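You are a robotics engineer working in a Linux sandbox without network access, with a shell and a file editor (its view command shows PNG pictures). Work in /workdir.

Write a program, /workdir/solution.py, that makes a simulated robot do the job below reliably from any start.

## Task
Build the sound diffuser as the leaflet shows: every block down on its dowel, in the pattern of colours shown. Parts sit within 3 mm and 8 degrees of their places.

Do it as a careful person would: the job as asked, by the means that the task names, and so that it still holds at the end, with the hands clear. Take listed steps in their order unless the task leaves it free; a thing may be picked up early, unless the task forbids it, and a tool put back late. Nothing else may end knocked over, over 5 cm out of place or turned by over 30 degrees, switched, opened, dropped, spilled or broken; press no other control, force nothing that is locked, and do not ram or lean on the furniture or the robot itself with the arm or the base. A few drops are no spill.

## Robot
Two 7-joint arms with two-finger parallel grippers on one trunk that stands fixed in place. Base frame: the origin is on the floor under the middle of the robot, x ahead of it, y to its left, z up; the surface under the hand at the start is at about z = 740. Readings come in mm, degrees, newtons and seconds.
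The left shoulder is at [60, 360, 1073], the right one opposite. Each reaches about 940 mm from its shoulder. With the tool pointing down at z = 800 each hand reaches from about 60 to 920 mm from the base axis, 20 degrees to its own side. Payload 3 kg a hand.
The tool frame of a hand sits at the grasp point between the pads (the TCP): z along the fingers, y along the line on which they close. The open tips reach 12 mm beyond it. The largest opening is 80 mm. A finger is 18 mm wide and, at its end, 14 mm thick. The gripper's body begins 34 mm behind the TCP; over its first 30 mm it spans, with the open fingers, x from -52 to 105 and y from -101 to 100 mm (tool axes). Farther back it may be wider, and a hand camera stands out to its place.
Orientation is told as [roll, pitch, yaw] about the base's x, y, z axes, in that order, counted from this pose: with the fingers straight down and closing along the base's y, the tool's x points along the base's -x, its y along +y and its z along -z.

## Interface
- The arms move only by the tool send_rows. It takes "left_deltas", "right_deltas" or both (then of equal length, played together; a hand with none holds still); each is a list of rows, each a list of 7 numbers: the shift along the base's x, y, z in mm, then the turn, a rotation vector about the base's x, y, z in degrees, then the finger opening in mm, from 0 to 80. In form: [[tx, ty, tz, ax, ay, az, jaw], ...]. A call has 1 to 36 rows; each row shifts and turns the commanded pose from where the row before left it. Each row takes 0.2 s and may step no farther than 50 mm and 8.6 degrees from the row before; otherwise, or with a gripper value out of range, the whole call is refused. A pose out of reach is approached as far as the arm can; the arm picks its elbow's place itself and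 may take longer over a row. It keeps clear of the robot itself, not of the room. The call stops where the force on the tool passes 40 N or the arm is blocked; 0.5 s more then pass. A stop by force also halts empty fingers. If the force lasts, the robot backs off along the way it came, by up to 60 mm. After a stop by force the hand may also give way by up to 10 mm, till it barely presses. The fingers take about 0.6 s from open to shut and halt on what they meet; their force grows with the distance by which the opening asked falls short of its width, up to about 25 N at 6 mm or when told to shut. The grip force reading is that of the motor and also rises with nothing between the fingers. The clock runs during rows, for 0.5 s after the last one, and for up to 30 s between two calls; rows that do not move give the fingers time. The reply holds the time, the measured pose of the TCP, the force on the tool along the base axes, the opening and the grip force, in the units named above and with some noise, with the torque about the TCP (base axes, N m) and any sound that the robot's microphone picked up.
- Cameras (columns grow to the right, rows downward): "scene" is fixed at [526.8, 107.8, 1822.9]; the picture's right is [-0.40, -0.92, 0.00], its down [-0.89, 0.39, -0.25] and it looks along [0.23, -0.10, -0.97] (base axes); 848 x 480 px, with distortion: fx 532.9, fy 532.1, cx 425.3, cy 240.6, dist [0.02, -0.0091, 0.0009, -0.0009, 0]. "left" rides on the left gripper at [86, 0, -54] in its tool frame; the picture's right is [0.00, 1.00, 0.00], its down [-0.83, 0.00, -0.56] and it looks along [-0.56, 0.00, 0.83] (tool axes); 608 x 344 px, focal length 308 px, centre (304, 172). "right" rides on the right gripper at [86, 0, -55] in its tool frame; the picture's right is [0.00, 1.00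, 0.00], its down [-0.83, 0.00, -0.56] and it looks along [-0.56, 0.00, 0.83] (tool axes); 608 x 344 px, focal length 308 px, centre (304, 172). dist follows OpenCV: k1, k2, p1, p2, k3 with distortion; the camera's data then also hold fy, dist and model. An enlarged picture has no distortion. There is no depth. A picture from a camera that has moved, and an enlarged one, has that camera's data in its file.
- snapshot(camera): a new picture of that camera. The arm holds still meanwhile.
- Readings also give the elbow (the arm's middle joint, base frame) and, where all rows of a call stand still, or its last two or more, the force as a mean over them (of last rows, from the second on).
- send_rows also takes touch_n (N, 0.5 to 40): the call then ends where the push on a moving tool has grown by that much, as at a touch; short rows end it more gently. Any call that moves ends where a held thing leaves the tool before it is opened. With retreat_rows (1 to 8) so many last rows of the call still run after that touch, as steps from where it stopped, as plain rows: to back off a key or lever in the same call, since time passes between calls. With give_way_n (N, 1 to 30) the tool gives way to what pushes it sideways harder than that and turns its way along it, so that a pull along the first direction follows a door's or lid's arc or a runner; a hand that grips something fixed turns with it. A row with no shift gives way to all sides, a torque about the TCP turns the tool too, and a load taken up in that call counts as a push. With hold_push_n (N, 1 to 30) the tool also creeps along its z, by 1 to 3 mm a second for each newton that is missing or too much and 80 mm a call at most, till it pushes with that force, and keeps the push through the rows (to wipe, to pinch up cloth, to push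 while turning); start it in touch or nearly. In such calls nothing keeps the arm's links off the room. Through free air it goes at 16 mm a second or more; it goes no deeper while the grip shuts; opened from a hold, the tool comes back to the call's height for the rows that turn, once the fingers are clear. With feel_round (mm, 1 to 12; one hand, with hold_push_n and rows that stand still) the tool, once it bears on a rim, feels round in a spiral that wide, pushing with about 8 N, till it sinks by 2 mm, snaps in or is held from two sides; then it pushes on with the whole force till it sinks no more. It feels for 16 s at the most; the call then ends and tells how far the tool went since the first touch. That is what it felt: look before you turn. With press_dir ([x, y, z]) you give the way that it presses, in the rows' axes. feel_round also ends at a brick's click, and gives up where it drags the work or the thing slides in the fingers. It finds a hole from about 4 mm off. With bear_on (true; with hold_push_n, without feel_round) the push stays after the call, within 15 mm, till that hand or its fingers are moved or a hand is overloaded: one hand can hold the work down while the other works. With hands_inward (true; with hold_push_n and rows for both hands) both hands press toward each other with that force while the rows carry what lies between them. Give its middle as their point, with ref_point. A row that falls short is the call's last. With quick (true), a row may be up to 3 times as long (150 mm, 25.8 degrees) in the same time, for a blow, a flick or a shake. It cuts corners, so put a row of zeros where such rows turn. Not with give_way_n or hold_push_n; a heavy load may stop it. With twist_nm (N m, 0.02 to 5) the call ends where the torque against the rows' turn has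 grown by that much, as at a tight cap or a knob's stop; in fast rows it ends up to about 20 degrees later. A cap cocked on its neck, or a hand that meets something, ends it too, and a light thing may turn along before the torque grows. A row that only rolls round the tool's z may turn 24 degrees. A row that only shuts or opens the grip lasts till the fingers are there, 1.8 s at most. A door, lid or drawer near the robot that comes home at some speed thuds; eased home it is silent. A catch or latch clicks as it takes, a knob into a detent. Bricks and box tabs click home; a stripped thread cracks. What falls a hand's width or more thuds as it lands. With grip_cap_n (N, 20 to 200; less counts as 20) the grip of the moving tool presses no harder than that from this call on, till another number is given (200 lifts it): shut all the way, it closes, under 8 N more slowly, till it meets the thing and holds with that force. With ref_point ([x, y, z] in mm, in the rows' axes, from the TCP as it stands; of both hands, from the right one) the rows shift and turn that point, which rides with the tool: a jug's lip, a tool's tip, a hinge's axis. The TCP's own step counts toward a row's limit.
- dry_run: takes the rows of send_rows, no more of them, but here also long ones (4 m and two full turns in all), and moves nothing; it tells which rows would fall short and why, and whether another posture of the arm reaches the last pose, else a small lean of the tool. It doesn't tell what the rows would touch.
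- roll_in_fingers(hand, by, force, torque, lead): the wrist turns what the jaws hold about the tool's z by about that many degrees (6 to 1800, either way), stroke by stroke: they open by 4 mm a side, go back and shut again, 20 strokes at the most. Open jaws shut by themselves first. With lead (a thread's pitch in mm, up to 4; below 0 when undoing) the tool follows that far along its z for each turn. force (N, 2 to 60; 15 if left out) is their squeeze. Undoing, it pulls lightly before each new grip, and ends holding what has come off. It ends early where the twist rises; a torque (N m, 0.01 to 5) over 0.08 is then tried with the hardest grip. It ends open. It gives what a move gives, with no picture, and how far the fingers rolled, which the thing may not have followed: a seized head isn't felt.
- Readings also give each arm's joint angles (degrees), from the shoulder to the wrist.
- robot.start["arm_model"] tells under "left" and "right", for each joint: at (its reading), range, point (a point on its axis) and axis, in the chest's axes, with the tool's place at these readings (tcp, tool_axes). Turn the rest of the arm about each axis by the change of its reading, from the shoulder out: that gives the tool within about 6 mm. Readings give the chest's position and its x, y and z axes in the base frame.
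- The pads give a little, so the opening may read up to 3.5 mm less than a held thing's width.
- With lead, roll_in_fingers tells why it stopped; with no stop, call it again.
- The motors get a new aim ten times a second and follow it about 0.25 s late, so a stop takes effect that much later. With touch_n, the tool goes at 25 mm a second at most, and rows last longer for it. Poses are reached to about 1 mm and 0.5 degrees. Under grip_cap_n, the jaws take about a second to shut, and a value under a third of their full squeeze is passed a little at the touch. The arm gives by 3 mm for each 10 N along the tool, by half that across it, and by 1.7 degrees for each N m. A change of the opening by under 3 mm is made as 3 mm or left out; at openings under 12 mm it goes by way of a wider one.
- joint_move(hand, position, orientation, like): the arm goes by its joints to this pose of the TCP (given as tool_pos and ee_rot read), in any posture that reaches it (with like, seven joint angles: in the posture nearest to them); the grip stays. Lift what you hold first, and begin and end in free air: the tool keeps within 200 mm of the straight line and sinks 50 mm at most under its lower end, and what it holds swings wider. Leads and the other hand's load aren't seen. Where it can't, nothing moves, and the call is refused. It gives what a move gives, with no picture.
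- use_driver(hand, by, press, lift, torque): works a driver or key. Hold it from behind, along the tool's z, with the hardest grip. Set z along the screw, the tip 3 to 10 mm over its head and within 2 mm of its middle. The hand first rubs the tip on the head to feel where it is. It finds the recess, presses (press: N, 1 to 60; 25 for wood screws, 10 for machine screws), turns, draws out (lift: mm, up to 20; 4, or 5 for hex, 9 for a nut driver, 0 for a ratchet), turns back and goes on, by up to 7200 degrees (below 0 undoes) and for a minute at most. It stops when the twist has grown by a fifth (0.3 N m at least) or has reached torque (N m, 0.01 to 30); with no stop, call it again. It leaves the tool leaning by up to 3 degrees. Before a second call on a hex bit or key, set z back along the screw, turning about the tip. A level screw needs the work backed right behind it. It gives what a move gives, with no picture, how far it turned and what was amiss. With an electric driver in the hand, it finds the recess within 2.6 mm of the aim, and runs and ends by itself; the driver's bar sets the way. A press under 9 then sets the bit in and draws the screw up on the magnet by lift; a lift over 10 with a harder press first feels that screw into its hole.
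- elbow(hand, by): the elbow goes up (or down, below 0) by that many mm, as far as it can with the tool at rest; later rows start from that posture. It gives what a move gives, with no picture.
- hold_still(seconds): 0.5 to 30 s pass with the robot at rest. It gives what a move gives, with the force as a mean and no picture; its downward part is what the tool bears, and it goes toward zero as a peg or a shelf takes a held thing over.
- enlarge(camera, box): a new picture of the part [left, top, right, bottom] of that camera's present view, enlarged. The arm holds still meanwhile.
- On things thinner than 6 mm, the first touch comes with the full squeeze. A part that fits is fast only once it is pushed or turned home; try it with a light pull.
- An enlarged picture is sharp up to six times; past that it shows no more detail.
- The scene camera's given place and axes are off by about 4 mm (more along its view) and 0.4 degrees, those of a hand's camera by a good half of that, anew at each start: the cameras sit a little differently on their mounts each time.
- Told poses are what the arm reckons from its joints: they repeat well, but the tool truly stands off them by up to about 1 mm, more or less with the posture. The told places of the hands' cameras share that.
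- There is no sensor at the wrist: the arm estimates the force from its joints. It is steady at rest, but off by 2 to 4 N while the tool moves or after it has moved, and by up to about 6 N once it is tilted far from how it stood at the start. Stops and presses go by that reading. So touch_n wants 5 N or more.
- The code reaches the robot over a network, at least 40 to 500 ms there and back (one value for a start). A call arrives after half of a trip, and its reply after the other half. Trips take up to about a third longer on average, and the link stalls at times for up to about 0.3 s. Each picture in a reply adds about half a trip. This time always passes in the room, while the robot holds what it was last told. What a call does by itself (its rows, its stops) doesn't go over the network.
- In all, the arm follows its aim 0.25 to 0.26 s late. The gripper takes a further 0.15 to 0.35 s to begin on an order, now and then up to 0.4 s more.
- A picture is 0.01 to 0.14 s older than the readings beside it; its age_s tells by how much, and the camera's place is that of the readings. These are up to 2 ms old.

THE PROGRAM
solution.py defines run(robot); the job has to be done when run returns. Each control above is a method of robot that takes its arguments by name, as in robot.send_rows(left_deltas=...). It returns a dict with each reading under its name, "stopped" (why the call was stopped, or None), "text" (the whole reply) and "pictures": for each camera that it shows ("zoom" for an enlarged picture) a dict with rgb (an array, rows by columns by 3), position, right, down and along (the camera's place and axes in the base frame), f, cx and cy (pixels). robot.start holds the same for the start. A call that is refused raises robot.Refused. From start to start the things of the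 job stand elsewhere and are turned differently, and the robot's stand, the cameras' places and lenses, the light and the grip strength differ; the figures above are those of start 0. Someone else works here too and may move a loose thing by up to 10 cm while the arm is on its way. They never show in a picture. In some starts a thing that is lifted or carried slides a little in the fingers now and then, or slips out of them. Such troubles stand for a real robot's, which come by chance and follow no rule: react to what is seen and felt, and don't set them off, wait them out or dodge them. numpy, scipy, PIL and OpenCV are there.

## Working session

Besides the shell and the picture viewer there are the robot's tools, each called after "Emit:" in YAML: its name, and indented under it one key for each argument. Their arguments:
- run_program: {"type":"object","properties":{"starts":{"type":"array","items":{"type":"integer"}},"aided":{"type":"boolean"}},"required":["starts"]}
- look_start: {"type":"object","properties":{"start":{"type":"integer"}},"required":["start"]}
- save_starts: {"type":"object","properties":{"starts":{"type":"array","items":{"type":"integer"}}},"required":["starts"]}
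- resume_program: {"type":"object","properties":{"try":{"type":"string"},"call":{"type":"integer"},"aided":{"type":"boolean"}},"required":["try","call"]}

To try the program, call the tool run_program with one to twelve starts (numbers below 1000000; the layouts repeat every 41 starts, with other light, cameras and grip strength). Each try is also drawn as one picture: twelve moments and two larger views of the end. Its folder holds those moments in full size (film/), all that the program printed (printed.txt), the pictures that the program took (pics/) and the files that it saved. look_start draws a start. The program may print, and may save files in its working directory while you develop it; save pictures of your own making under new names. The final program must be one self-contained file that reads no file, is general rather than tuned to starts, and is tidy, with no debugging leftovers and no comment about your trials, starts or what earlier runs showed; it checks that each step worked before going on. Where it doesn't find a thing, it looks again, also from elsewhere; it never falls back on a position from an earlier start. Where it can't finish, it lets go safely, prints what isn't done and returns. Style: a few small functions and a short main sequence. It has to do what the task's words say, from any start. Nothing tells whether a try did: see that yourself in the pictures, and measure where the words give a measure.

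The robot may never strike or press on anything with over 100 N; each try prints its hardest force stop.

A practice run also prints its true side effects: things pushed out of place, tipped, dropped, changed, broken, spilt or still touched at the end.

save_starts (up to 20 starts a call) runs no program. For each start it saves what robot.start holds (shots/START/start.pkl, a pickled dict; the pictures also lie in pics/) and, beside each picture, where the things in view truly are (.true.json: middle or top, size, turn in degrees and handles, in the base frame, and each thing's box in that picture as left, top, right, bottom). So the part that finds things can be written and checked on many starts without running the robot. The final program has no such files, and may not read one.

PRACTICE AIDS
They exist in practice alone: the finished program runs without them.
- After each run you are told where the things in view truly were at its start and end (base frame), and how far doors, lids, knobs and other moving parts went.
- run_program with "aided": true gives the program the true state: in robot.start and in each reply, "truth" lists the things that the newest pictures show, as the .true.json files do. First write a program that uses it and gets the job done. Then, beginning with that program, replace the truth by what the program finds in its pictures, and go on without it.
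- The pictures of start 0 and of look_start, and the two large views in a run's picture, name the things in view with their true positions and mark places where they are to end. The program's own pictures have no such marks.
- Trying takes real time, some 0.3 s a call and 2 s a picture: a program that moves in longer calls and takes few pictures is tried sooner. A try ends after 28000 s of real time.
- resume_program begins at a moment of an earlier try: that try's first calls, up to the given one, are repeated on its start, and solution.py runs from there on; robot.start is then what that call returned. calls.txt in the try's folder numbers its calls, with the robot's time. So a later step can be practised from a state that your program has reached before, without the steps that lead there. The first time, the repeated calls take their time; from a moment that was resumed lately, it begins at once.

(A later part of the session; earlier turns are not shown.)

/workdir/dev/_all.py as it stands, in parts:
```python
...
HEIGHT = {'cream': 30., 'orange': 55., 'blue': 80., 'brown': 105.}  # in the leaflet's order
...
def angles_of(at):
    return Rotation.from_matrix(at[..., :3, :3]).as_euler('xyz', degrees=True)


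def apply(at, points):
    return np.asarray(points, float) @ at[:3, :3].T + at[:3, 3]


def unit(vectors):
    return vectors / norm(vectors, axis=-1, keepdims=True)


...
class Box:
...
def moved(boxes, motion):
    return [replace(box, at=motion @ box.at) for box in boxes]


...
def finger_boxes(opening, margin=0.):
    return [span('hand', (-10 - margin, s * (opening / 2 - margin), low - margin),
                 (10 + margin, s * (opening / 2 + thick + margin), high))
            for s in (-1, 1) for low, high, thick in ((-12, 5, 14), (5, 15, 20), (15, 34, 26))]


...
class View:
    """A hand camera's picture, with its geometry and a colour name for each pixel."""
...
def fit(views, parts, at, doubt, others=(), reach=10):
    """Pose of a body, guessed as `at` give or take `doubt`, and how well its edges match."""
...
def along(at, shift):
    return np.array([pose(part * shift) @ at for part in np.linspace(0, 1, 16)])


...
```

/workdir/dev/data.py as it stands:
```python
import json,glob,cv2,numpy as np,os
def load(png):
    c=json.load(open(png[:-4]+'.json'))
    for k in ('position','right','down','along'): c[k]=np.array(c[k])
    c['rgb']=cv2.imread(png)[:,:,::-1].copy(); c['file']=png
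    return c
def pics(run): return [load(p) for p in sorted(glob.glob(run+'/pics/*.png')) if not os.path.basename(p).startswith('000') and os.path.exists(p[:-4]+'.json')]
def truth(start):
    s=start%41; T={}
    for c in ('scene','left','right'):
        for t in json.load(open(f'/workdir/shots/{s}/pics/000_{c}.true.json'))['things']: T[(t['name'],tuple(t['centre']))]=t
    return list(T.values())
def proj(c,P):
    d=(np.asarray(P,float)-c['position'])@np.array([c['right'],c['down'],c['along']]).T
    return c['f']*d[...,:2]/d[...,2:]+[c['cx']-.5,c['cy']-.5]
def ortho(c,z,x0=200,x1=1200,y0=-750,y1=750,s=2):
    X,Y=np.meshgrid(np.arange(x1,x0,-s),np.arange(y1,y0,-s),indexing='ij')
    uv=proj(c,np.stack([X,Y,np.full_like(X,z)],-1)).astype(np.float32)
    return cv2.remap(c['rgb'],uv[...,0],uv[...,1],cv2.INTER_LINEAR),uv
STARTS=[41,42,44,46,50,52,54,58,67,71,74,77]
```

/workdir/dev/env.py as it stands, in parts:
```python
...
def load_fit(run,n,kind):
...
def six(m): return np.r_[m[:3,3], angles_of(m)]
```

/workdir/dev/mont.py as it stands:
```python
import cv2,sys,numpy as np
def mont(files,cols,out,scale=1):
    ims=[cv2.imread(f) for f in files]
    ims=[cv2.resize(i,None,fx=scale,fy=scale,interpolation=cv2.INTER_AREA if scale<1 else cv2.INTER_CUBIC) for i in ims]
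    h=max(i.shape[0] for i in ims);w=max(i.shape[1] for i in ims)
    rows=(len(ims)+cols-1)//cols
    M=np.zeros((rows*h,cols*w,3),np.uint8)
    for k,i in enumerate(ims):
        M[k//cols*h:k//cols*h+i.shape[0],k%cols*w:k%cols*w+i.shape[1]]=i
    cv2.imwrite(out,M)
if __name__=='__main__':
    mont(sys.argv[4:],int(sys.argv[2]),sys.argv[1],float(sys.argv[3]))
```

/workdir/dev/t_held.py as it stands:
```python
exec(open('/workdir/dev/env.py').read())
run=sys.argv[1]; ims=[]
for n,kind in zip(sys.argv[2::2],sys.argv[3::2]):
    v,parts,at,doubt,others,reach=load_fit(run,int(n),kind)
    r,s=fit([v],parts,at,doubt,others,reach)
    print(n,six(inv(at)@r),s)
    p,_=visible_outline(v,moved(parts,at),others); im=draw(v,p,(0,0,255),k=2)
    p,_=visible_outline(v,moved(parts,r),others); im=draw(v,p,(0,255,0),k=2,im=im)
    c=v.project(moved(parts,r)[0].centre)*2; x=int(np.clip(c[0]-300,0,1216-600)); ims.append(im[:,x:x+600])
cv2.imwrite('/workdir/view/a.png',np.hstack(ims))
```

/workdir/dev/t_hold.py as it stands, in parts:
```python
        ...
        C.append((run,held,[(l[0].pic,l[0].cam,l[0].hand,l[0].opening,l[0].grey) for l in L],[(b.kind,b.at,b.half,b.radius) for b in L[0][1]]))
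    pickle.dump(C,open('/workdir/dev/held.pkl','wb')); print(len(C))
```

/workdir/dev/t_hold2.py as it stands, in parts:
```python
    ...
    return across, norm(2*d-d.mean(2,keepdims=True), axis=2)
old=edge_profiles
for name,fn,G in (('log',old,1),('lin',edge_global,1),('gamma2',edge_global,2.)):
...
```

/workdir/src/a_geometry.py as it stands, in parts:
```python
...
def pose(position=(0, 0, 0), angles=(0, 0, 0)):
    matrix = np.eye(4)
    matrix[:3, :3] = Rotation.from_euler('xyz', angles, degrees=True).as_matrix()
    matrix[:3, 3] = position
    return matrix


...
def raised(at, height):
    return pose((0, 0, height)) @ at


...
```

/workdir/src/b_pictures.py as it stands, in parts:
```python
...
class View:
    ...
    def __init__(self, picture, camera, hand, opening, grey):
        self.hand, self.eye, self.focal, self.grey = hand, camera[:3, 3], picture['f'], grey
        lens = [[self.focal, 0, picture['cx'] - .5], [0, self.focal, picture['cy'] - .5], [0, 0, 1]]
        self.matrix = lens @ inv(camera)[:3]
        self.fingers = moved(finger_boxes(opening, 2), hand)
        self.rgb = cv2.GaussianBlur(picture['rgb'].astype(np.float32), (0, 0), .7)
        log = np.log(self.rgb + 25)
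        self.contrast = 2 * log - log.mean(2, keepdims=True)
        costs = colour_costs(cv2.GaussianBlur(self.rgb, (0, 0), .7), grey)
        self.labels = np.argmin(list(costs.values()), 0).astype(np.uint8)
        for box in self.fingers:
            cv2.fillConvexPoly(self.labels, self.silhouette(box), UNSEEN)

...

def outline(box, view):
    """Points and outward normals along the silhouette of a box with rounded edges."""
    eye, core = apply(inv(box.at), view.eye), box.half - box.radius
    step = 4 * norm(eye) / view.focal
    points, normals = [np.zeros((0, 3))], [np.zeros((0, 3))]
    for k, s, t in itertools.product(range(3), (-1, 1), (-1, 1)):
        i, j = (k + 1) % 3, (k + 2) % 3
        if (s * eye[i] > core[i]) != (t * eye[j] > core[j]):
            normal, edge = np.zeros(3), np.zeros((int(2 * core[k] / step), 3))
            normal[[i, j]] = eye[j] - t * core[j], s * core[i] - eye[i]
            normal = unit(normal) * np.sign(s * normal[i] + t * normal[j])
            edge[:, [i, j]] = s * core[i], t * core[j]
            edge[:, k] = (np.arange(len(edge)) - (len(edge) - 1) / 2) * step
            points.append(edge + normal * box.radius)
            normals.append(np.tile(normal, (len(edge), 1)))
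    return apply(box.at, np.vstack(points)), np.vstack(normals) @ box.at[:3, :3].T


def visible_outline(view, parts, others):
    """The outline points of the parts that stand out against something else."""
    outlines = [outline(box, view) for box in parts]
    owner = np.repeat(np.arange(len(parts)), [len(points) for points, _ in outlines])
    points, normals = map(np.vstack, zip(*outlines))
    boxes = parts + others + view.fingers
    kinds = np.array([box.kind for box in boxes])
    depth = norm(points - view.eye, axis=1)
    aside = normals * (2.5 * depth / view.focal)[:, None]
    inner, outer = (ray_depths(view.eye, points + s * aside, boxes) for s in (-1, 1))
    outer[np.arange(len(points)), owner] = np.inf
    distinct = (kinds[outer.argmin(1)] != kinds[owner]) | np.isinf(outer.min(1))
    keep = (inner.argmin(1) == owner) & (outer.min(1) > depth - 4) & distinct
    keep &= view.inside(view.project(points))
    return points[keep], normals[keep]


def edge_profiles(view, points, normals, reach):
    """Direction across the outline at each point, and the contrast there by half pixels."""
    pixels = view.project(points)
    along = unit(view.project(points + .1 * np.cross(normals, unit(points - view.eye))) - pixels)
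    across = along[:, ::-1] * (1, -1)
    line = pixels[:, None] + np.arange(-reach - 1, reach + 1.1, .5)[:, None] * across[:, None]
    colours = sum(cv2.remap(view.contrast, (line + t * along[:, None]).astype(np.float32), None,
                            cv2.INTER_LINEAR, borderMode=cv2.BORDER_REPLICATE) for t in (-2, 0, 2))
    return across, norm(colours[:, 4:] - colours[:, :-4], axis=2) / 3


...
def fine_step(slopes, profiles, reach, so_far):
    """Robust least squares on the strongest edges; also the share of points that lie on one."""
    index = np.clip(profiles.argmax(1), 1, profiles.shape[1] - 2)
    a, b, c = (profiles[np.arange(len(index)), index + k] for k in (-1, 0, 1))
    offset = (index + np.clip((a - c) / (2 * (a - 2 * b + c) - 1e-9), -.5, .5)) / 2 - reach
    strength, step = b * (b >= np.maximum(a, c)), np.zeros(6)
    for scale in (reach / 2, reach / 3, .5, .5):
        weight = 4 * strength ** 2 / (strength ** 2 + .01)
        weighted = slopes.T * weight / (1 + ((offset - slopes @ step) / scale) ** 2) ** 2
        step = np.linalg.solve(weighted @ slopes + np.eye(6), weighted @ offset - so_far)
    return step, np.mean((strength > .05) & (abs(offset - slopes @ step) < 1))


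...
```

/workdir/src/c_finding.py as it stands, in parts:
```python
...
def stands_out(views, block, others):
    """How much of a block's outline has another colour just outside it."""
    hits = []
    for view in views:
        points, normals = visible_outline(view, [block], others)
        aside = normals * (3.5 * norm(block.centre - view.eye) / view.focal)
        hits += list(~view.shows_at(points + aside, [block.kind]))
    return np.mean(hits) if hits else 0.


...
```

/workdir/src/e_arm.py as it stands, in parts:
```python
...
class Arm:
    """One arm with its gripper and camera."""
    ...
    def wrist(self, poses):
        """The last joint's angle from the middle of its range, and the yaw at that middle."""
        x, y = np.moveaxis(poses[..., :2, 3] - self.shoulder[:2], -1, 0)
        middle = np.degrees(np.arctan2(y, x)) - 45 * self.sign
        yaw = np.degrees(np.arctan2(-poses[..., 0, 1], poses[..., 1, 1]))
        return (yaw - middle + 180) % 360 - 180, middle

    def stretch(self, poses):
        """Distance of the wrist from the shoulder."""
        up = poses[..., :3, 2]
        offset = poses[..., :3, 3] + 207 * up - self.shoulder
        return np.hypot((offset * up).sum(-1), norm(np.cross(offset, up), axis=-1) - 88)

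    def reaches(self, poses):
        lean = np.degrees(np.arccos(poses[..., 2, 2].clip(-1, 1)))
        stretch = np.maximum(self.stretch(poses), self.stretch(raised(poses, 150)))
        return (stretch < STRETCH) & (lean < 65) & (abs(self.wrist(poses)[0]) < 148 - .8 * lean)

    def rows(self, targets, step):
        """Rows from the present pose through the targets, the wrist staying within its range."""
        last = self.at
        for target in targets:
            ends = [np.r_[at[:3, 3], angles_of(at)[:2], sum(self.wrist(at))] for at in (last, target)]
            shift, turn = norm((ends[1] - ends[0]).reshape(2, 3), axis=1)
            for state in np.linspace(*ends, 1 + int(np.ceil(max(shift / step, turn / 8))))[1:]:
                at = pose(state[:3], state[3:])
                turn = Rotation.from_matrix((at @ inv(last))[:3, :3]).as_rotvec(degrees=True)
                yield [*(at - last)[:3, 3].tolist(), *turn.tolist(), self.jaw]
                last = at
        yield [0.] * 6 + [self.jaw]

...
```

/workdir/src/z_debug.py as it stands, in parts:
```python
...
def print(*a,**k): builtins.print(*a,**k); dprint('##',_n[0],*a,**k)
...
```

```bash
cd /workdir && cat > dev/t_hold3.py <<'E'
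exec(open('/workdir/dev/t_hold2.py').read().split('old=edge')[0])
def outline2(box, view):
    eye, core = apply(inv(box.at), view.eye), box.half - box.radius
    step = 4 * norm(eye) / view.focal
    points, normals = [np.zeros((0, 3))], [np.zeros((0, 3))]
    for k, s, t in itertools.product(range(3), (-1, 1), (-1, 1)):
        i, j = (k + 1) % 3, (k + 2) % 3
        facing=int(s * eye[i] > core[i]) + int(t * eye[j] > core[j])
        if facing:
            normal, edge = np.zeros(3), np.zeros((int(2 * core[k] / step), 3))
            normal[[i, j]] = (eye[j] - t * core[j], s * core[i] - eye[i]) 
            normal = unit(normal) * np.sign(s * normal[i] + t * normal[j])
            edge[:, [i, j]] = s * core[i], t * core[j]
            edge[:, k] = (np.arange(len(edge)) - (len(edge) - 1) / 2) * step
            out=normal.copy()
            if facing==2: out[[i,j]]=s*.707,t*.707
            points.append(edge + out * box.radius)
            normals.append(np.tile(normal, (len(edge), 1)))
    return apply(box.at, np.vstack(points)), np.vstack(normals) @ box.at[:3, :3].T
old=outline
edge_profiles=edge_global
for name,o,G,OFF,blur,marg in (('gamma2.2',old,2.2,6,.7,2),('crease',outline2,2.2,6,.7,2),('crease nofing',outline2,2.2,6,.7,None),('crease blur .4',outline2,2.2,6,.4,2)):
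    outline=o; R=[]
    for run,held,vs,parts in C:
        b=Box(*parts[0])
        for a in vs:
            v=View(*a); v.lin=cv2.GaussianBlur((255*(a[0]['rgb']/255)**G).astype(np.float32),(0,0),blur)
            if marg is None: v.fingers=moved(finger_boxes(v.opening+3,0),v.hand)
            at,s=fit([v],moved([b],inv(b.at)),v.hand@b.at,(3,1,3,1,3,1),reach=20)
            e=inv(v.hand@b.at)@at
            bottom=apply(e,(0,0,-b.half[2]))+(0,0,b.half[2])
            R.append((list(HEIGHT).index(b.kind),*bottom,*angles_of(e),s))
    R=np.array(R); print(name)
    for k in range(4):
        r=R[R[:,0]==k,1:]; m=np.median(r,0); print(' ',list(HEIGHT)[k],len(r),m,1.48*np.median(abs(r-m),0))
E
python3 dev/t_hold3.py
```

```text
gamma2.2
  cream 50 [ 0.41  0.16 -0.14 -0.03 -1.01  0.04  0.89] [0.86 0.47 0.58 0.33 0.44 0.38 0.08]
  orange 50 [ 0.69 -0.01 -0.32 -0.02 -0.46  0.12  0.92] [0.81 0.52 0.43 0.29 0.33 0.3  0.06]
  blue 12 [ 0.19  0.17 -0.57  0.01 -0.15  0.2   0.91] [0.52 0.54 0.64 0.25 0.28 0.34 0.07]
  brown 13 [-0.25 -0.5  -1.36 -0.33 -0.27  0.28  0.87] [0.37 0.69 0.35 0.2  0.12 0.32 0.07]
crease
  cream 50 [0.11 0.13 0.02 0.09 0.86 0.08 0.86] [0.84 0.46 0.51 0.38 0.71 0.22 0.05]
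  orange 50 [ 0.29  0.03  0.02 -0.    0.34  0.12  0.87] [0.98 0.55 0.41 0.43 0.46 0.35 0.06]
  blue 12 [-0.52  0.26  0.16 -0.09  0.42  0.22  0.87] [0.39 0.4  0.28 0.26 0.16 0.26 0.07]
  brown 13 [-0.97 -0.62  0.33 -0.47  0.31  0.13  0.82] [0.24 0.87 0.37 0.4  0.05 0.86 0.05]Traceback (most recent call last):
  File "/workdir/dev/t_hold3.py", line 28, in <module>
    if marg is None: v.fingers=moved(finger_boxes(v.opening+3,0),v.hand)
                                                  ^^^^^^^^^
AttributeError: 'View' object has no attribute 'opening'
```

```bash
cd /workdir && python3 dev/t_held.py runs/011_start2 195 blue 247 blue; cp view/a.png view/b.png; python3 dev/t_held.py runs/011_start3 70 cream 109 cream; python3 dev/mont.py view/a.png 1 0.7 view/b.png view/a.png
```

```text
195 [-0.08 -0.36  0.    0.    0.    0.08] 0.46153846153846156
247 [-0.71 -0.88  0.    0.    0.   -0.04] 0.65625
70 [-4.09 -1.55  0.    0.    0.   -0.77] 0.06896551724137931
109 [ 0.08 -0.02  0.    0.    0.   -1.  ] 0.4636363636363636
```

View /workdir/view/a.png

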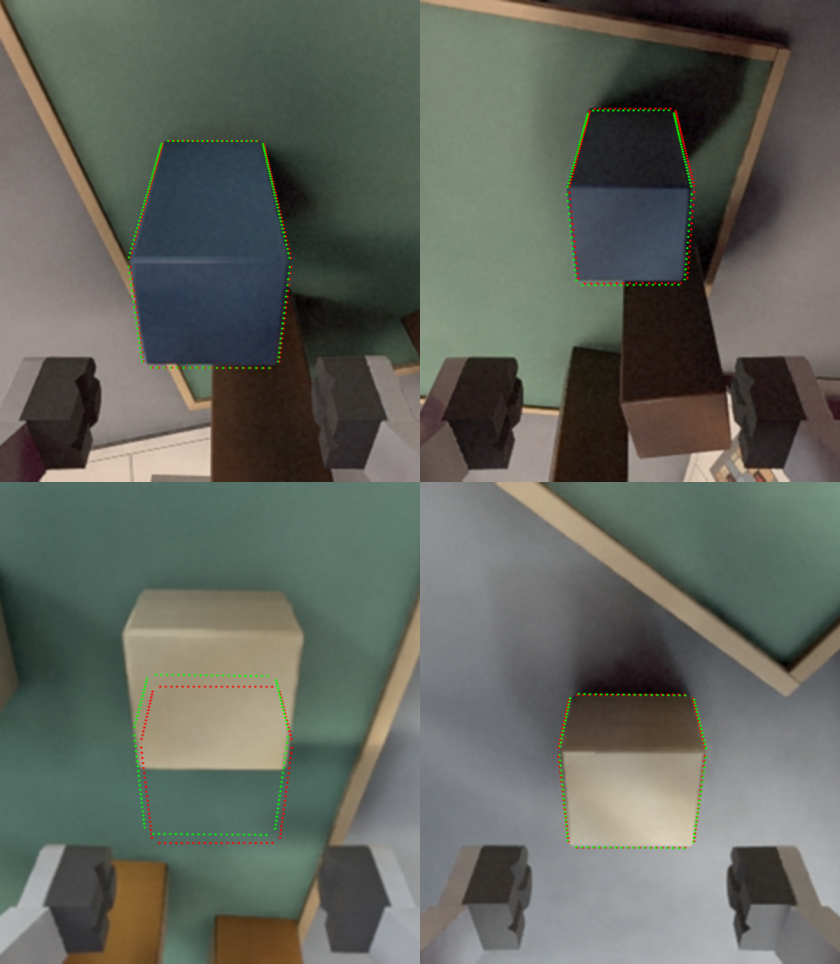

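```bash
cd /workdir && cat > solution.py <<'E'
def run(robot):
    def show(r): print(r['time'], r['left_tool_pos'], r['left_ee_rot'], r['left_wrist_force'], r['left_opening'], '|', [l for l in r['text'].split('\n') if not l.startswith(('left_','right_','chest','time'))])
    show(robot.start)
    r=robot.send_rows(left_deltas=[[0,0,0,0,0,0,0]]*3, hold_push_n=10, feel_round=4, press_dir=[0,0,-1]); show(r)
    r=robot.hold_still(seconds=1); show(r)
    r=robot.send_rows(left_deltas=[[0,0,0,0,0,0,45]]*2); show(r)
    r=robot.send_rows(left_deltas=[[0,0,20,0,0,0,45]]*3); show(r)
E
```

```text
(no output)
```

Emit:
resume_program:
  try: "011_start1"
  call: 123

```text
start 1: the program ran to its end; ended at 266 s after 4 calls; force stops 0; side effects: none; picture: runs/012_start1/film.png
truly, at the start (base frame, mm): diffuser frame middle [675.0, 38.0, 755.0], turned -15.0 degrees; cream block middle [564.0, 274.0, 763.0], turned -113.0 degrees; orange block middle [562.0, -349.0, 775.0], turned -94.0 degrees; cream block middle [439.0, 323.0, 755.0], turned -55.0 degrees; blue block middle [750.0, 438.0, 788.0], turned -79.0 degrees; brown block middle [728.0, 369.0, 800.0], turned -34.0 degrees; orange block middle [698.0, -186.0, 775.0], turned -108.0 degrees; orange block middle [660.0, 346.0, 775.0], turned -172.0 degrees; brown block middle [657.0, -269.0, 800.0], turned 94.0 degrees; blue block middle [758.0, -181.0, 788.0], turned -90.0 degrees; cream block middle [537.0, -196.0, 763.0], turned -157.0 degrees; orange block middle [684.0, 456.0, 775.0], turned -114.0 degrees; blue block middle [630.0, -367.0, 788.0], turned 144.0 degrees; blue block middle [677.0, 277.0, 788.0], turned 146.0 degrees; cream block middle [566.0, 360.0, 763.0],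 turned 126.0 degrees; brown block middle [720.0, -366.0, 800.0], turned 102.0 degrees
truly, at the end (base frame, mm): diffuser frame middle [617.0, 40.0, 755.0], turned -15.0 degrees; cream block middle [634.0, 23.0, 770.0], turned 166.0 degrees; orange block middle [562.0, -349.0, 775.0], turned -94.0 degrees; cream block middle [565.0, 84.0, 770.0], turned -102.0 degrees; blue block middle [750.0, 438.0, 788.0], turned -79.0 degrees; brown block middle [728.0, 369.0, 800.0], turned -34.0 degrees; orange block middle [698.0, -186.0, 775.0], turned -108.0 degrees; orange block middle [660.0, 346.0, 775.0], turned -172.0 degrees; brown block middle [657.0, -269.0, 800.0], turned 94.0 degrees; blue block middle [758.0, -181.0, 788.0], turned -90.0 degrees; cream block middle [724.0, 42.0, 770.0], turned -104.0 degrees; orange block middle [514.0, 54.0, 782.0], turned 165.0 degrees; blue block middle [630.0, -367.0, 788.0], turned 144.0 degrees; blue block middle [677.0, 277.0, 788.0], turned 146.0 degrees; cream block middle [504.0, 15.0, 770.0], turned 75.0 degrees; brown block middle [720.0, -366.0, 800.0], turned 102.0 degrees
257.0 [515.7, 54.9, 817.0] [0.1, 3.3, -104.7] [3.0, -1.9, 3.0] 39.6 | ["left joints allow a turn about the tool's z of: [180.0, -230.0]", "stopped in row 13 (left hand): the force on the tool changed by as much as was asked; the commanded pose now lies on the row's line, as far along as the tool got"]
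261.7 [514.2, 54.1, 801.2] [-0.4, 1.3, -104.8] [1.7, -1.2, 3.8] 39.6 | ["left joints allow a turn about the tool's z of: [180.0, -230.0]", 'the left tool went since the first touch: [-1.6, -0.8, -15.7]', 'stopped in row 3 (left hand): it sank and bears again, or is held from two sides; the commanded pose is now the measured one']
263.4 [514.3, 54.0, 801.3] [-0.4, 1.3, -104.9] [1.9, -1.5, 2.8] 39.6 | []
264.9 [514.3, 54.0, 801.2] [-0.4, 1.3, -104.9] [2.0, -1.7, 2.3] 44.4 | ["left joints allow a turn about the tool's z of: [180.0, -230.0]"]
266.2 [514.2, 53.8, 861.2] [-0.3, 1.2, -104.8] [2.6, 0.1, 2.2] 44.4 | ["left joints allow a turn about the tool's z of: [180.0, -230.0]"]
```

```bash
cd /workdir && grep -A14 -m1 "^PLAN.*brown.*(1, 1)" runs/011_start1/log.txt | cut -c1-150; echo; grep -B28 -m1 "## .*would not" runs/011_start3/log.txt | grep -v "fit .* floor" | cut -c1-150 | head -8;  grep "^PLAN" runs/011_start3/log.txt | tail -5 | cut -c1-150
```

```text
PLAN 535 right brown [ 721. -366.  800.] -> (1, 1) [555.  45. 807.] grip [ 0.  43.5  0. ] score 13.5 elbow 443.1
   fit 537 brown [-0.3   0.72  0.    0.    0.    0.09] 0.69
  mv 538 r t1128 [ 721.2 -364.9  883.9    0.    -0.1   11.3] err [ 0.1  0.3 -0.1  0.  -0.1 -0. ] F [-0.2, 1.1, -0.3] w 49.8  
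   fit 539 brown [-0.23  0.54  0.    0.    0.    2.07] 0.69
  mv 540 r t1132 [ 720.6 -365.1  843.9   -0.1    0.1   13.6] err [-0.2 -0.4 -0.1 -0.1  0.1  0.2] F [0.2, 1.3, -0.4] w 49.8  
   fit 543 brown [-0.15 -0.2  -4.43 -0.3  -1.02  0.03] 0.83
   fit 543 floor [ 0.11  1.4  -0.97  0.24  0.06  0.03] 0.82
   fit 545 brown [ 0.01 -0.06 -2.49  0.02 -0.16 -0.14] 0.81
   fit 545 floor [-0.08  0.12 -0.8   0.14  0.09 -0.07] 0.82
  mv 547 r t1148 [556.2  47.  930.9   0.    1.3 165.8] err [ 0.9  0.7 76.  -0.2  0.1  0.3] F [2.1, 0.3, 2.4] w 39.9 stopped in row 18 (right hand): th
   fit 549 brown [-0.07 -0.09 -0.28  0.01 -0.1  -0.12] 0.82
   fit 549 floor [-0.24  0.35 -0.62  0.06  0.05  0.06] 0.82
  mv 551 r t1156 [555.8  46.3 930.8   0.    1.3 165.8] err [ 0.7 -0.2 75.4 -0.1  0.1  0.1] F [-0.3, 2.3, 2.1] w 39.6 stopped in row 17 (right hand): t
   fit 553 brown [ 0.02 -0.01  0.24  0.01  0.07  0.19] 0.84
   fit 553 floor [ 0.09  0.09 -0.69  0.06 -0.06  0.05] 0.81

  mv 196 l t416 [770.8 395.6 793.8   0.3  -0.2  15.8] err [-0.4 -0.  -0.2  0.3 -0.2 -0.1] F [-0.9, 0.2, 0.3] w 50.4  
   fit 199 orange [ 0.55 -0.   -1.22  0.43 -2.25  0.01] 0.79
   fit 201 orange [ 0.32 -0.04 -0.73 -0.11 -0.    0.38] 0.84
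  mv 203 l t432 [ 641.8  121.8  817.1    0.2    1.6 -113.7] err [-0.6  0.  17.5  0.  -0.3 -0.4] F [0.0, -1.3, -1.4] w 39.6 stopped in row 23 (left han
   fit 205 orange [-0.09  0.06 -0.21  0.06 -0.36  0.21] 0.86
  mv 207 l t440 [ 643.4  121.6  816.9   -0.1    2.3 -113.3] err [ 0.9 -0.2 17.  -0.2  0.1  0.2] F [0.9, -0.8, -0.4] w 39.6 stopped in row 23 (left han
   fit 209 orange [ 0.19 -0.04  0.33  0.16  0.63  0.11] 0.84
  mv 211 l t448 [ 642.8  122.3  816.8    0.     1.7 -113.6] err [ 0.4  0.2 17.1  0.   0.1  0.1] F [1.5, -1.5, 0.0] w 39.6 stopped in row 22 (left hand
PLAN 176 left orange [761. 469. 776.] -> (2, 5) [696. 142. 782.] grip [ 0.  21.5  0. ] score 12.2 elbow 411.1
PLAN 191 left orange [773. 397. 776.] -> (1, 4) [640. 120. 783.] grip [ 0.  18.5  0. ] score 14.0 elbow 478.0
PLAN 253 left orange [775. 397. 776.] -> (1, 4) [642. 119. 782.] grip [ 0.  18.5  0. ] score 14.0 elbow 478.0
PLAN 316 left orange [778. 399. 776.] -> (1, 4) [642. 120. 782.] grip [ 0.  18.5  0. ] score 14.0 elbow 478.0
PLAN 379 left orange [781. 399. 776.] -> (1, 4) [642. 120. 782.] grip [-6.  18.5  0. ] score 12.5 elbow 478.0
```

```bash
cd /workdir && python3 - <<'E'
s=open('src/b_pictures.py').read()
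s=s.replace('''        log = np.log(self.rgb + 25)
        self.contrast = 2 * log - log.mean(2, keepdims=True)
''','''        self.light = cv2.GaussianBlur((picture['rgb'] / np.float32(255)) ** 2, (0, 0), .7)
''')
a=s.index("def outline("); b=s.index("def visible_outline")
s=s[:a]+'''def outline(box, view, creases):
    """Points and outward normals along the silhouette of a box with rounded edges."""
    eye, core = apply(inv(box.at), view.eye), box.half - box.radius
    step = 4 * norm(eye) / view.focal
    points, normals = [np.zeros((0, 3))], [np.zeros((0, 3))]
    for k, s, t in itertools.product(range(3), (-1, 1), (-1, 1)):
        i, j = (k + 1) % 3, (k + 2) % 3
        facing = int(s * eye[i] > core[i]) + int(t * eye[j] > core[j])
        if facing == 1 or facing == 2 and creases and box.kind in HEIGHT:
            normal, edge = np.zeros(3), np.zeros((int(2 * core[k] / step), 3))
            normal[[i, j]] = eye[j] - t * core[j], s * core[i] - eye[i]
            normal = unit(normal) * np.sign(s * normal[i] + t * normal[j])
            edge[:, [i, j]] = s * core[i], t * core[j]
            edge[:, k] = (np.arange(len(edge)) - (len(edge) - 1) / 2) * step
            bulge = normal if facing == 1 else np.sign(edge) * (np.arange(3) != k) * .7
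            points.append(edge + bulge * box.radius)
            normals.append(np.tile(normal, (len(edge), 1)))
    return apply(box.at, np.vstack(points)), np.vstack(normals) @ box.at[:3, :3].T


'''+s[b:]
s=s.replace("def visible_outline(view, parts, others):","def visible_outline(view, parts, others, creases=True):").replace("outline(box, view) for box","outline(box, view, creases) for box")
s=s.replace('''    colours = sum(cv2.remap(view.contrast, (line + t * along[:, None]).astype(np.float32), None,
                            cv2.INTER_LINEAR, borderMode=cv2.BORDER_REPLICATE) for t in (-2, 0, 2))
    return across, norm(colours[:, 4:] - colours[:, :-4], axis=2) / 3
''','''    light = sum(cv2.remap(view.light, (line + t * along[:, None]).astype(np.float32), None,
                          cv2.INTER_LINEAR, borderMode=cv2.BORDER_REPLICATE) for t in (-2, 0, 2)) / 3
    change = (light[:, 4:] - light[:, :-4]) / (cv2.blur(light, (25, 1))[:, 2:-2] + .03)
    return across, norm(change - change.mean(2, keepdims=True) / 2, axis=2)
''')
s=s.replace("(abs(offset - slopes @ step) < 1))","(abs(offset - slopes @ step) < 1.2))")
open('src/b_pictures.py','w').write(s)
s=open('src/c_finding.py').read()
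s=s.replace("visible_outline(view, [block], others)","visible_outline(view, [block], others, creases=False)")
open('src/c_finding.py','w').write(s)
E
cat > dev/t_refits.py <<'E'
exec(open('/workdir/dev/env.py').read())
from collections import defaultdict
if not os.path.exists('/workdir/dev/fits.pkl') or len(sys.argv)>1:
    C=[]
    for run in sorted(glob.glob('/workdir/runs/01[01]_*')):
        seen=defaultdict(int)
        for f in sorted(glob.glob(run+'/fit_*.pkl')):
            n,k=re.search(r'fit_(\d+)_(\w+)',f).groups()
            if k=='pad': continue
            v,parts,at,doubt,others,reach=load_fit(run,int(n),k)
            what='frame' if k=='floor' else 'held' if doubt[1]<1 else 'pick'
            if what=='frame' and int(n)%3: continue
            C.append((run,int(n),k,what))
    pickle.dump(C,open('/workdir/dev/fits.pkl','wb'))
C=pickle.load(open('/workdir/dev/fits.pkl','rb'))
vo=visible_outline
for cre in (True,False):
    visible_outline=lambda v,p,o,creases=True: vo(v,p,o,creases and cre)
    R=defaultdict(list)
    for run,n,k,what in C:
        if what=='held': continue
        v,parts,at,doubt,others,reach=load_fit(run,n,k)
        if what=='pick': doubt=(2.5,2.5,1.5,0,0,5)
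        r,s=fit([v],parts,at,doubt,others,reach); R[what,k].append((*six(inv(at)@r),s))
        if s<.55: print('   low',run[-10:],n,k,what,six(inv(at)@r),'%.2f'%s)
    print('creases',cre)
    for key,r in R.items():
        r=np.array(r); m=np.median(r,0); print(key,len(r),m,1.48*np.median(abs(r-m),0))
E
time python3 dev/t_refits.py
```

```text
   low 010_start0 88 cream pick [ 2.19  1.   -0.9   0.    0.   -0.11] 0.07
   low 011_start0 152 orange pick [ 0.29  1.71  2.22  0.    0.   -1.9 ] 0.55
   low 011_start0 154 orange pick [-0.34 -0.68  2.38  0.    0.    1.72] 0.50
   low 011_start0 176 orange pick [ 1.1   0.3   2.49  0.    0.   -7.22] 0.43
   low 011_start0 178 orange pick [-0.59 -0.21  1.32  0.    0.    2.43] 0.51
   low 011_start0 222 orange pick [-0.61 -0.41  1.89  0.    0.    1.32] 0.44
   low 011_start0 244 orange pick [ 1.2  -0.6   2.24  0.    0.   -7.11] 0.49
   low 011_start0 246 orange pick [-0.9  -0.11  1.54  0.    0.    1.47] 0.48
   low 011_start3 70 cream pick [-1.68 -1.14  0.26  0.    0.   -0.32] 0.07
creases True
('frame', 'floor') 66 [-0.01  0.04 -0.09  0.   -0.05  0.    0.83] [0.31 0.29 0.41 0.18 0.12 0.09 0.04]
('pick', 'cream') 56 [ 0.21 -0.05 -1.51  0.    0.   -0.03  0.86] [0.87 0.97 0.83 0.   0.   0.43 0.11]
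('pick', 'orange') 60 [ 0.3  -0.07 -1.09  0.    0.   -0.24  0.91] [0.87 0.46 0.96 0.   0.   0.72 0.08]
('pick', 'brown') 14 [-0.28  0.23 -1.01  0.    0.    0.59  0.96] [0.45 0.63 0.24 0.   0.   0.43 0.03]
('pick', 'blue') 19 [ 0.16 -0.01 -1.79  0.    0.   -0.39  0.87] [1.12 0.38 1.13 0.   0.   0.84 0.12]
   low 010_start0 88 cream pick [ 3.22  0.95 -0.29  0.    0.    1.04] 0.06
   low 011_start0 176 orange pick [ 2.81  0.42  1.24  0.    0.   -6.96] 0.52
   low 011_start0 178 orange pick [-0.52 -0.22  1.25  0.    0.    2.58] 0.49
   low 011_start0 222 orange pick [-0.61 -0.42  1.89  0.    0.    1.31] 0.51
   low 011_start0 246 orange pick [-0.95 -0.12  1.48  0.    0.    1.6 ] 0.49
   low 011_start3 70 cream pick [-1.53 -1.12  0.28  0.    0.   -0.23] 0.09
creases False
('frame', 'floor') 66 [-0.01  0.06 -0.09 -0.02 -0.03 -0.01  0.9 ] [0.28 0.26 0.34 0.14 0.08 0.08 0.04]
('pick', 'cream') 56 [ 0.23 -0.01 -1.6   0.    0.    0.04  0.96] [0.82 1.03 0.81 0.   0.   0.42 0.05]
('pick', 'orange') 60 [ 0.33 -0.06 -1.09  0.    0.   -0.25  1.  ] [0.84 0.5  1.   0.   0.   0.66 0.  ]
('pick', 'brown') 14 [-0.29  0.24 -0.98  0.    0.    0.61  0.99] [0.42 0.63 0.23 0.   0.   0.44 0.02]
('pick', 'blue') 19 [ 0.24  0.01 -1.76  0.    0.   -0.35  0.91] [0.99 0.39 1.09 0.   0.   0.7  0.1 ]
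real	4m39.779s
user	5m1.697s
sys	0m17.934s
```

```bash
cd /workdir && cat src/a_geometry.py src/e_arm.py > solution.py && sed -i 's|max(shift / step, turn / 8)|max(shift / step, turn / 25)|' solution.py && cat >> solution.py <<'E'

def run(robot):
    import pickle
    arm=Arm(robot,'left'); out=[]
    print(robot.start['arm_model']['left'])
    shown=0
    for x,y in ((430,-50),(450,250),(600,0),(620,380),(750,150),(850,330)):
        for pitch in (62,45,-30,-45):
            for yaw in range(0,360,30):
                t=pose((x,y,765 if pitch>0 else 790),(0,pitch,yaw))
                if arm.stretch(t)>740: continue
                rows=list(arm.rows([raised(t,170),t],150))
                try: r=robot.dry_run(left_deltas=rows)
                except robot.Refused as e: print(e); continue
                out.append((x,y,pitch,yaw,float(arm.wrist(t)[0]),float(arm.stretch(t)),bool(arm.reaches(t)),r['text']))
                if shown<2: print({k:v for k,v in r.items()}); shown+=1
    pickle.dump(out,open('dry.pkl','wb'))
E
```

```text
(no output)
```

Emit:
run_program:
  starts: [0]

```text
start 0: the program ran to its end; ended at 74 s after 249 calls; force stops 0; side effects: none; picture: runs/013_start0/film.png
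truly, at the start (base frame, mm): diffuser frame middle [785.0, -47.0, 755.0], turned 50.0 degrees; cream block middle [645.0, 359.0, 763.0], turned -20.0 degrees; orange block middle [550.0, -440.0, 767.0], turned 143.0 degrees; cream block middle [469.0, 136.0, 755.0], turned 16.0 degrees; blue block middle [822.0, 376.0, 788.0], turned -165.0 degrees; brown block middle [899.0, 347.0, 800.0], turned 105.0 degrees; orange block middle [743.0, -259.0, 775.0], turned -21.0 degrees; orange block middle [755.0, 317.0, 775.0], turned -86.0 degrees; brown block middle [858.0, -365.0, 800.0], turned -88.0 degrees; blue block middle [868.0, -266.0, 788.0], turned 91.0 degrees; cream block middle [492.0, -255.0, 755.0], turned -92.0 degrees; orange block middle [813.0, 299.0, 775.0], turned -87.0 degrees; blue block middle [760.0, -449.0, 788.0], turned -86.0 degrees; blue block middle [790.0, 237.0, 788.0], turned 43.0 degrees; cream block middle [539.0, 122.0, 755.0], turned 69.0 degrees; brown block middle [828.0, -427.0, 800.0], turned 162.0 degrees
truly, at the end (base frame, mm): diffuser frame middle [785.0, -47.0, 755.0], turned 50.0 degrees; cream block middle [645.0, 359.0, 763.0], turned -20.0 degrees; orange block middle [550.0, -440.0, 767.0], turned 143.0 degrees; cream block middle [469.0, 136.0, 755.0], turned 16.0 degrees; blue block middle [822.0, 376.0, 788.0], turned -165.0 degrees; brown block middle [899.0, 347.0, 800.0], turned 105.0 degrees; orange block middle [743.0, -259.0, 775.0], turned -21.0 degrees; orange block middle [755.0, 317.0, 775.0], turned -86.0 degrees; brown block middle [858.0, -365.0, 800.0], turned -88.0 degrees; blue block middle [868.0, -266.0, 788.0], turned 91.0 degrees; cream block middle [492.0, -255.0, 755.0], turned -92.0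 degrees; orange block middle [813.0, 299.0, 775.0], turned -87.0 degrees; blue block middle [760.0, -449.0, 788.0], turned -86.0 degrees; blue block middle [790.0, 237.0, 788.0], turned 43.0 degrees; cream block middle [539.0, 122.0, 755.0], turned 69.0 degrees; brown block middle [828.0, -427.0, 800.0], turned 162.0 degrees
{'at': [26.45, -0.37, 8.88, 130.09, 0.08, 50.24, 35.3], 'range': [[-164.0, 164.0], [-99.0, 99.0], [-164.0, 164.0], [6.0, 174.0], [-164.0, 164.0], [-33.0, 179.0], [-209.0, 119.0]], 'point': [[60.0, 360.0, 0.0], [60.0, 360.0, 0.0], [58.2, 360.9, 316.0], [125.5, 313.2, 316.5], [409.5, 112.1, 134.5], [409.5, 112.1, 134.5], [481.4, 61.2, 27.6]], 'axis': [[0.0, 0.0, -1.0], [0.4455, 0.8953, 0.0], [0.0058, -0.0029, -1.0], [0.5783, 0.8158, 0.001], [-0.6278, 0.4443, 0.6392], [0.5776, 0.8163, -0.0001], [-0.0004, 0.0004, 1.0]], 'slides': [False, False, False, False, False, False, False], 'tcp': [481.4, 61.1, -72.4], 'tool_axes': [[-1.0, -0.0004, -0.0004], [-0.0004, 1.0, -0.0004], [0.0004, -0.0004, -1.0]]}
{'stopped': None, 'text': 'every row is in reach', 'every row is in reach': '', 'pictures': {}}
{'stopped': None, 'text': 'every row is in reach', 'every row is in reach': '', 'pictures': {}}
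```

```bash
cd /workdir && python3 - <<'E'
import pickle,collections
D=pickle.load(open('runs/013_start0/dry.pkl','rb'))
T=collections.defaultdict(dict)
for x,y,p,yaw,w,s,ok,t in D: T[x,y,p][yaw]=('Y' if ok else 'n')+('.' if t.startswith('every') else 'X')
print(' '*18,' '.join('%3d'%y for y in range(0,360,30)))
for k,v in T.items(): print('%-18s'%(k,),' '.join('%3s'%v.get(y,'') for y in range(0,360,30)))
for d in [d for d in D if d[6] and not d[7].startswith('every')][:8]: print(d[:4],round(d[4]),round(d[5]),d[7][:330])
E
```

```text
                     0  30  60  90 120 150 180 210 240 270 300 330
(430, -50, 62)      Y.  n.  n.  n.  nX  n.  YX  YX  YX  YX  nX  Y.
(430, -50, 45)      Y.  n.  n.  n.  n.  n.  Y.  YX  YX  YX  YX  Y.
(430, -50, -30)     Y.  Y.  n.  nX  nX  Y.  Y.  Y.  Y.  Y.  Y.  Y.
(430, -50, -45)     Y.  n.  n.  nX  nX  n.  Y.  Y.  Y.  Y.  Y.  Y.
(450, 250, 62)      Y.  Y.  n.  n.  n.  nX  n.  Y.  Y.  Y.  Y.  Y.
(450, 250, 45)      Y.  Y.  n.  n.  n.  n.  n.  Y.  Y.  Y.  Y.  Y.
(450, 250, -30)     Y.  Y.  Y.  n.  n.  n.  Y.  Y.  Y.  Y.  Y.  Y.
(450, 250, -45)     Y.  Y.  n.  n.  n.  n.  n.  Y.  Y.  Y.  Y.  Y.
(600, 0, 62)            n.  n.  n.  n.  nX  n.  Y.  YX  nX        
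(600, 0, 45)        n.  Y.  n.  n.  n.  n.  Y.  Y.  YX  Y.  nX  nX
(600, 0, -30)       Y.  Y.  n.  n.  n.  n.  Y.  Y.  Y.  Y.  Y.  Y.
(600, 0, -45)       Y.  Y.  nX  nX  nX  nX  n.  Y.  Y.  Y.  Y.  Y.
(620, 380, 62)      n.  Y.  n.  n.  n.  n.  nX  n.  Y.  Y.  Y.  Y.
(620, 380, 45)      Y.  Y.  Y.  n.  n.  n.  n.  Y.  Y.  Y.  Y.  Y.
(620, 380, -30)     Y.  Y.  Y.  n.  n.  n.  n.  Y.  Y.  Y.  Y.  Y.
(620, 380, -45)     Y.  Y.  Y.  n.  n.  n.  n.  Y.  Y.  Y.  Y.  Y.
(750, 150, 62)              nX  n.  nX  n.  n.  Y.  Y.  nX        
(750, 150, 45)              n.  n.  n.  n.  n.  Y.  Y.  n.        
(750, 150, -30)     Y.  Y.  Y.  n.  nX          n.  Y.  Y.  Y.  Y.
(750, 150, -45)     Y.  Y.  n.  n.                  Y.  Y.  Y.  Y.
(850, 330, 62)                      n.  n.  n.  n.  Y.            
(850, 330, 45)                  nX  n.  n.  n.  Y.  Y.  nX        
(850, 330, -30)     Y.  Y.  Y.  n.                      n.  Y.  Y.
(850, 330, -45)     Y.  Y.  Y.  nX                      n.  Y.  Y.
(430, -50, 62, 180) -87 426 left hand would fall short: row 5, 6, 7, 8, 9 (row 5: the arm would meet the other arm; short by 11.0 mm and 15.0 degrees; another posture of the arm reaches the last pose)
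(430, -50, 62, 210) -57 496 left hand would fall short: row 4, 5, 6, 7, 8, 9, 10 (row 4: the arm would meet the other arm; short by 3.0 mm and 3.0 degrees; another posture of the arm reaches the last pose)
(430, -50, 62, 240) -27 584 left hand would fall short: row 4, 5, 6, 7, 8, 9 (row 4: the arm would meet the other arm; short by 7.0 mm and 7.0 degrees; another posture of the arm reaches the last pose)
(430, -50, 62, 270) 3 660 left hand would fall short: row 4, 5, 6, 7, 8 (row 4: the arm would meet the other arm; short by 18.0 mm and 14.0 degrees; another posture of the arm reaches the last pose)
(430, -50, 45, 210) -57 478 left hand would fall short: row 5, 6, 7, 8 (row 5: the arm would meet the other arm; short by 4.0 mm and 5.0 degrees; another posture of the arm reaches the last pose)
(430, -50, 45, 240) -27 548 left hand would fall short: row 5, 6, 7, 8, 9 (row 5: the arm would meet the other arm; short by 22.0 mm and 20.0 degrees; another posture of the arm reaches the last pose)
(430, -50, 45, 270) 3 608 left hand would fall short: row 4, 5, 6, 7, 8 (row 4: the arm would meet the other arm; short by 4.0 mm and 3.0 degrees; another posture of the arm reaches the last pose)
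(430, -50, 45, 300) 33 641 left hand would fall short: row 3, 4, 5, 6 (row 3: the arm would meet the other arm; short by 22.0 mm and 11.0 degrees; another posture of the arm reaches the last pose)
```

```bash
cd /workdir && python3 - <<'E'
import pickle,collections
D=pickle.load(open('runs/013_start0/dry.pkl','rb'))
for d in [d for d in D if not d[7].startswith('every') and 'other arm' not in d[7]]: print(d[:4],round(d[4]),round(d[5]),d[6],d[7][28:150])
print(sum('other arm' in d[7] for d in D), len(D))
E
```

```text
(430, -50, 62, 120) -147 415 False row 12, 13 (row 12: joint 2, 5 at its end (1 is at the shoulder); short by 75.0 mm and 0.0 degrees; another posture of the
(450, 250, 62, 150) -149 288 False row 10, 11, 12 (row 10: joint 2, 5 at its end (1 is at the shoulder); short by 12.0 mm and 1.0 degrees; another posture of
(600, 0, 62, 150) -131 511 False row 11, 12 (row 11: joint 5 at its end (1 is at the shoulder); short by 77.0 mm and 0.0 degrees; no clear posture reaches 
(600, 0, 45, 300) 19 725 False row 5, 6 (row 5: the arm is stretched; short by 22.0 mm and 0.0 degrees; no clear posture reaches the last pose from here;
(600, 0, 45, 330) 49 740 False row 3, 4, 5, 6 (row 3: the arm is stretched; short by 9.0 mm and 3.0 degrees; no clear posture reaches the last pose from 
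(600, 0, -45, 120) -161 721 False row 10 (row 10: the arm is stretched; short by 7.0 mm and 8.0 degrees; no clear posture reaches the last pose from here; i
(600, 0, -45, 150) -131 737 False row 9, 10, 11, 12 (row 9: the arm is stretched; short by 8.0 mm and 11.0 degrees; no clear posture reaches the last pose f
(620, 380, 62, 180) -137 437 False row 9, 10, 11 (row 9: joint 2, 5 at its end (1 is at the shoulder); short by 23.0 mm and 1.0 degrees; no clear posture rea
(750, 150, 62, 60) 122 726 False row 6, 7 (row 6: the arm is stretched; short by 21.0 mm and 0.0 degrees; no clear posture reaches the last pose from here;
(750, 150, 62, 120) -178 571 False row 12, 13 (row 12: joint 5, 6 at its end (1 is at the shoulder); short by 8.0 mm and 0.0 degrees; another posture of the 
(750, 150, 62, 270) -28 738 False row 6, 7, 8 (row 6: the arm is stretched; short by 11.0 mm and 0.0 degrees; no clear posture reaches the last pose from he
(750, 150, -30, 120) -178 723 False row 10, 11, 12, 13 (row 10: the arm is stretched; short by 24.0 mm and 19.0 degrees; no clear posture reaches the last pos
(850, 330, 45, 90) 137 727 False row 7, 8 (row 7: the arm is stretched; short by 32.0 mm and 0.0 degrees; no clear posture reaches the last pose from here;
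(850, 330, 45, 270) -43 737 False row 5, 6, 7, 8 (row 5: the arm is stretched; short by 11.0 mm and 2.0 degrees; no clear posture reaches the last pose from
(850, 330, -45, 90) 137 733 False row 5, 6, 7, 8 (row 5: the arm is stretched; short by 4.0 mm and 1.0 degrees; no clear posture reaches the last pose from 
18 249
```

```bash
cd /workdir && cat > dev/t_hold4.py <<'E'
exec(open('/workdir/dev/env.py').read())
C=pickle.load(open('/workdir/dev/held.pkl','rb'))
vo=visible_outline
V=[(Box(*parts[0]),View(*a)) for run,held,vs,parts in C[::1] for a in vs[-1:]]
for cre,doubt in ((True,(2,.6,2,.5,2,.5)),(False,(2,.6,2,.5,2,.5)),(False,(1,.6,1.5,.3,.7,.5))):
    visible_outline=lambda v,p,o,creases=True: vo(v,p,o,cre)
    R=[]
    for b,v in V:
            at,s=fit([v],moved([b],inv(b.at)),v.hand@b.at,doubt,reach=20)
            e=inv(v.hand@b.at)@at
            bottom=apply(e,(0,0,-b.half[2]))+(0,0,b.half[2])
            R.append((list(HEIGHT).index(b.kind),*bottom,*angles_of(e),s))
    R=np.array(R); print(cre,doubt)
    for k in range(4):
        r=R[R[:,0]==k,1:]; m=np.median(r,0); print(' ',list(HEIGHT)[k],len(r),m,1.48*np.median(abs(r-m),0))
    print('  big',R[(abs(R[:,3])>2)|(abs(R[:,5])>2.5)])
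E
python3 dev/t_hold4.py
```

```text
True (2, 0.6, 2, 0.5, 2, 0.5)
  cream 25 [-0.09  0.16 -0.04  0.14  1.11  0.07  0.88] [0.74 0.36 0.65 0.2  0.48 0.17 0.05]
  orange 25 [ 0.28 -0.07  0.07 -0.07  0.55  0.04  0.9 ] [0.97 0.58 0.33 0.36 0.32 0.27 0.07]
  blue 6 [-0.54  0.27  0.19 -0.07  0.47  0.14  0.88] [0.37 0.57 0.51 0.19 0.09 0.25 0.07]
  brown 7 [-1.06 -0.69  0.32 -0.21  0.3   0.1   0.81] [0.29 0.76 0.44 0.38 0.06 0.5  0.02]
  big [[ 0.   -0.34 -0.05 -4.21 -0.07  2.04  0.15  0.86]
 [ 0.    1.64  0.39 -0.19  0.15 -2.7   0.11  0.96]]
False (2, 0.6, 2, 0.5, 2, 0.5)
  cream 25 [ 0.34  0.14 -0.14 -0.15 -0.86 -0.06  0.9 ] [0.65 0.49 0.58 0.29 0.29 0.28 0.04]
  orange 25 [ 0.75 -0.04 -0.5  -0.09 -0.51  0.08  0.92] [1.05 0.49 0.35 0.41 0.5  0.2  0.04]
  blue 6 [ 0.22  0.13 -0.68  0.02 -0.15  0.14  0.94] [0.43 0.39 0.53 0.14 0.18 0.19 0.05]
  brown 7 [-0.23 -0.49 -1.57 -0.29 -0.3   0.18  0.9 ] [0.31 0.61 0.32 0.15 0.08 0.17 0.04]
  big [[ 0.    0.07  0.11 -4.21  0.41  0.66  0.36  0.86]
 [ 0.    1.2  -0.3   0.3   0.18 -3.24  0.4   0.92]
 [ 3.   -0.42  0.48 -2.19  0.3  -0.57  0.06  0.91]]
False (1, 0.6, 1.5, 0.3, 0.7, 0.5)
  cream 25 [ 0.18  0.1  -0.19 -0.1  -0.47 -0.07  0.89] [0.63 0.4  0.59 0.11 0.32 0.26 0.06]
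  orange 25 [ 0.65 -0.03 -0.35 -0.08 -0.44  0.04  0.93] [0.91 0.44 0.46 0.33 0.4  0.2  0.06]
  blue 6 [ 0.22  0.13 -0.66  0.01 -0.14  0.17  0.94] [0.44 0.4  0.51 0.13 0.18 0.2  0.04]
  brown 7 [-0.27 -0.47 -1.33 -0.3  -0.26  0.18  0.9 ] [0.47 0.62 0.37 0.18 0.12 0.16 0.04]
  big [[ 0.    0.08  0.05 -4.1   0.26  0.3   0.28  0.85]]
```

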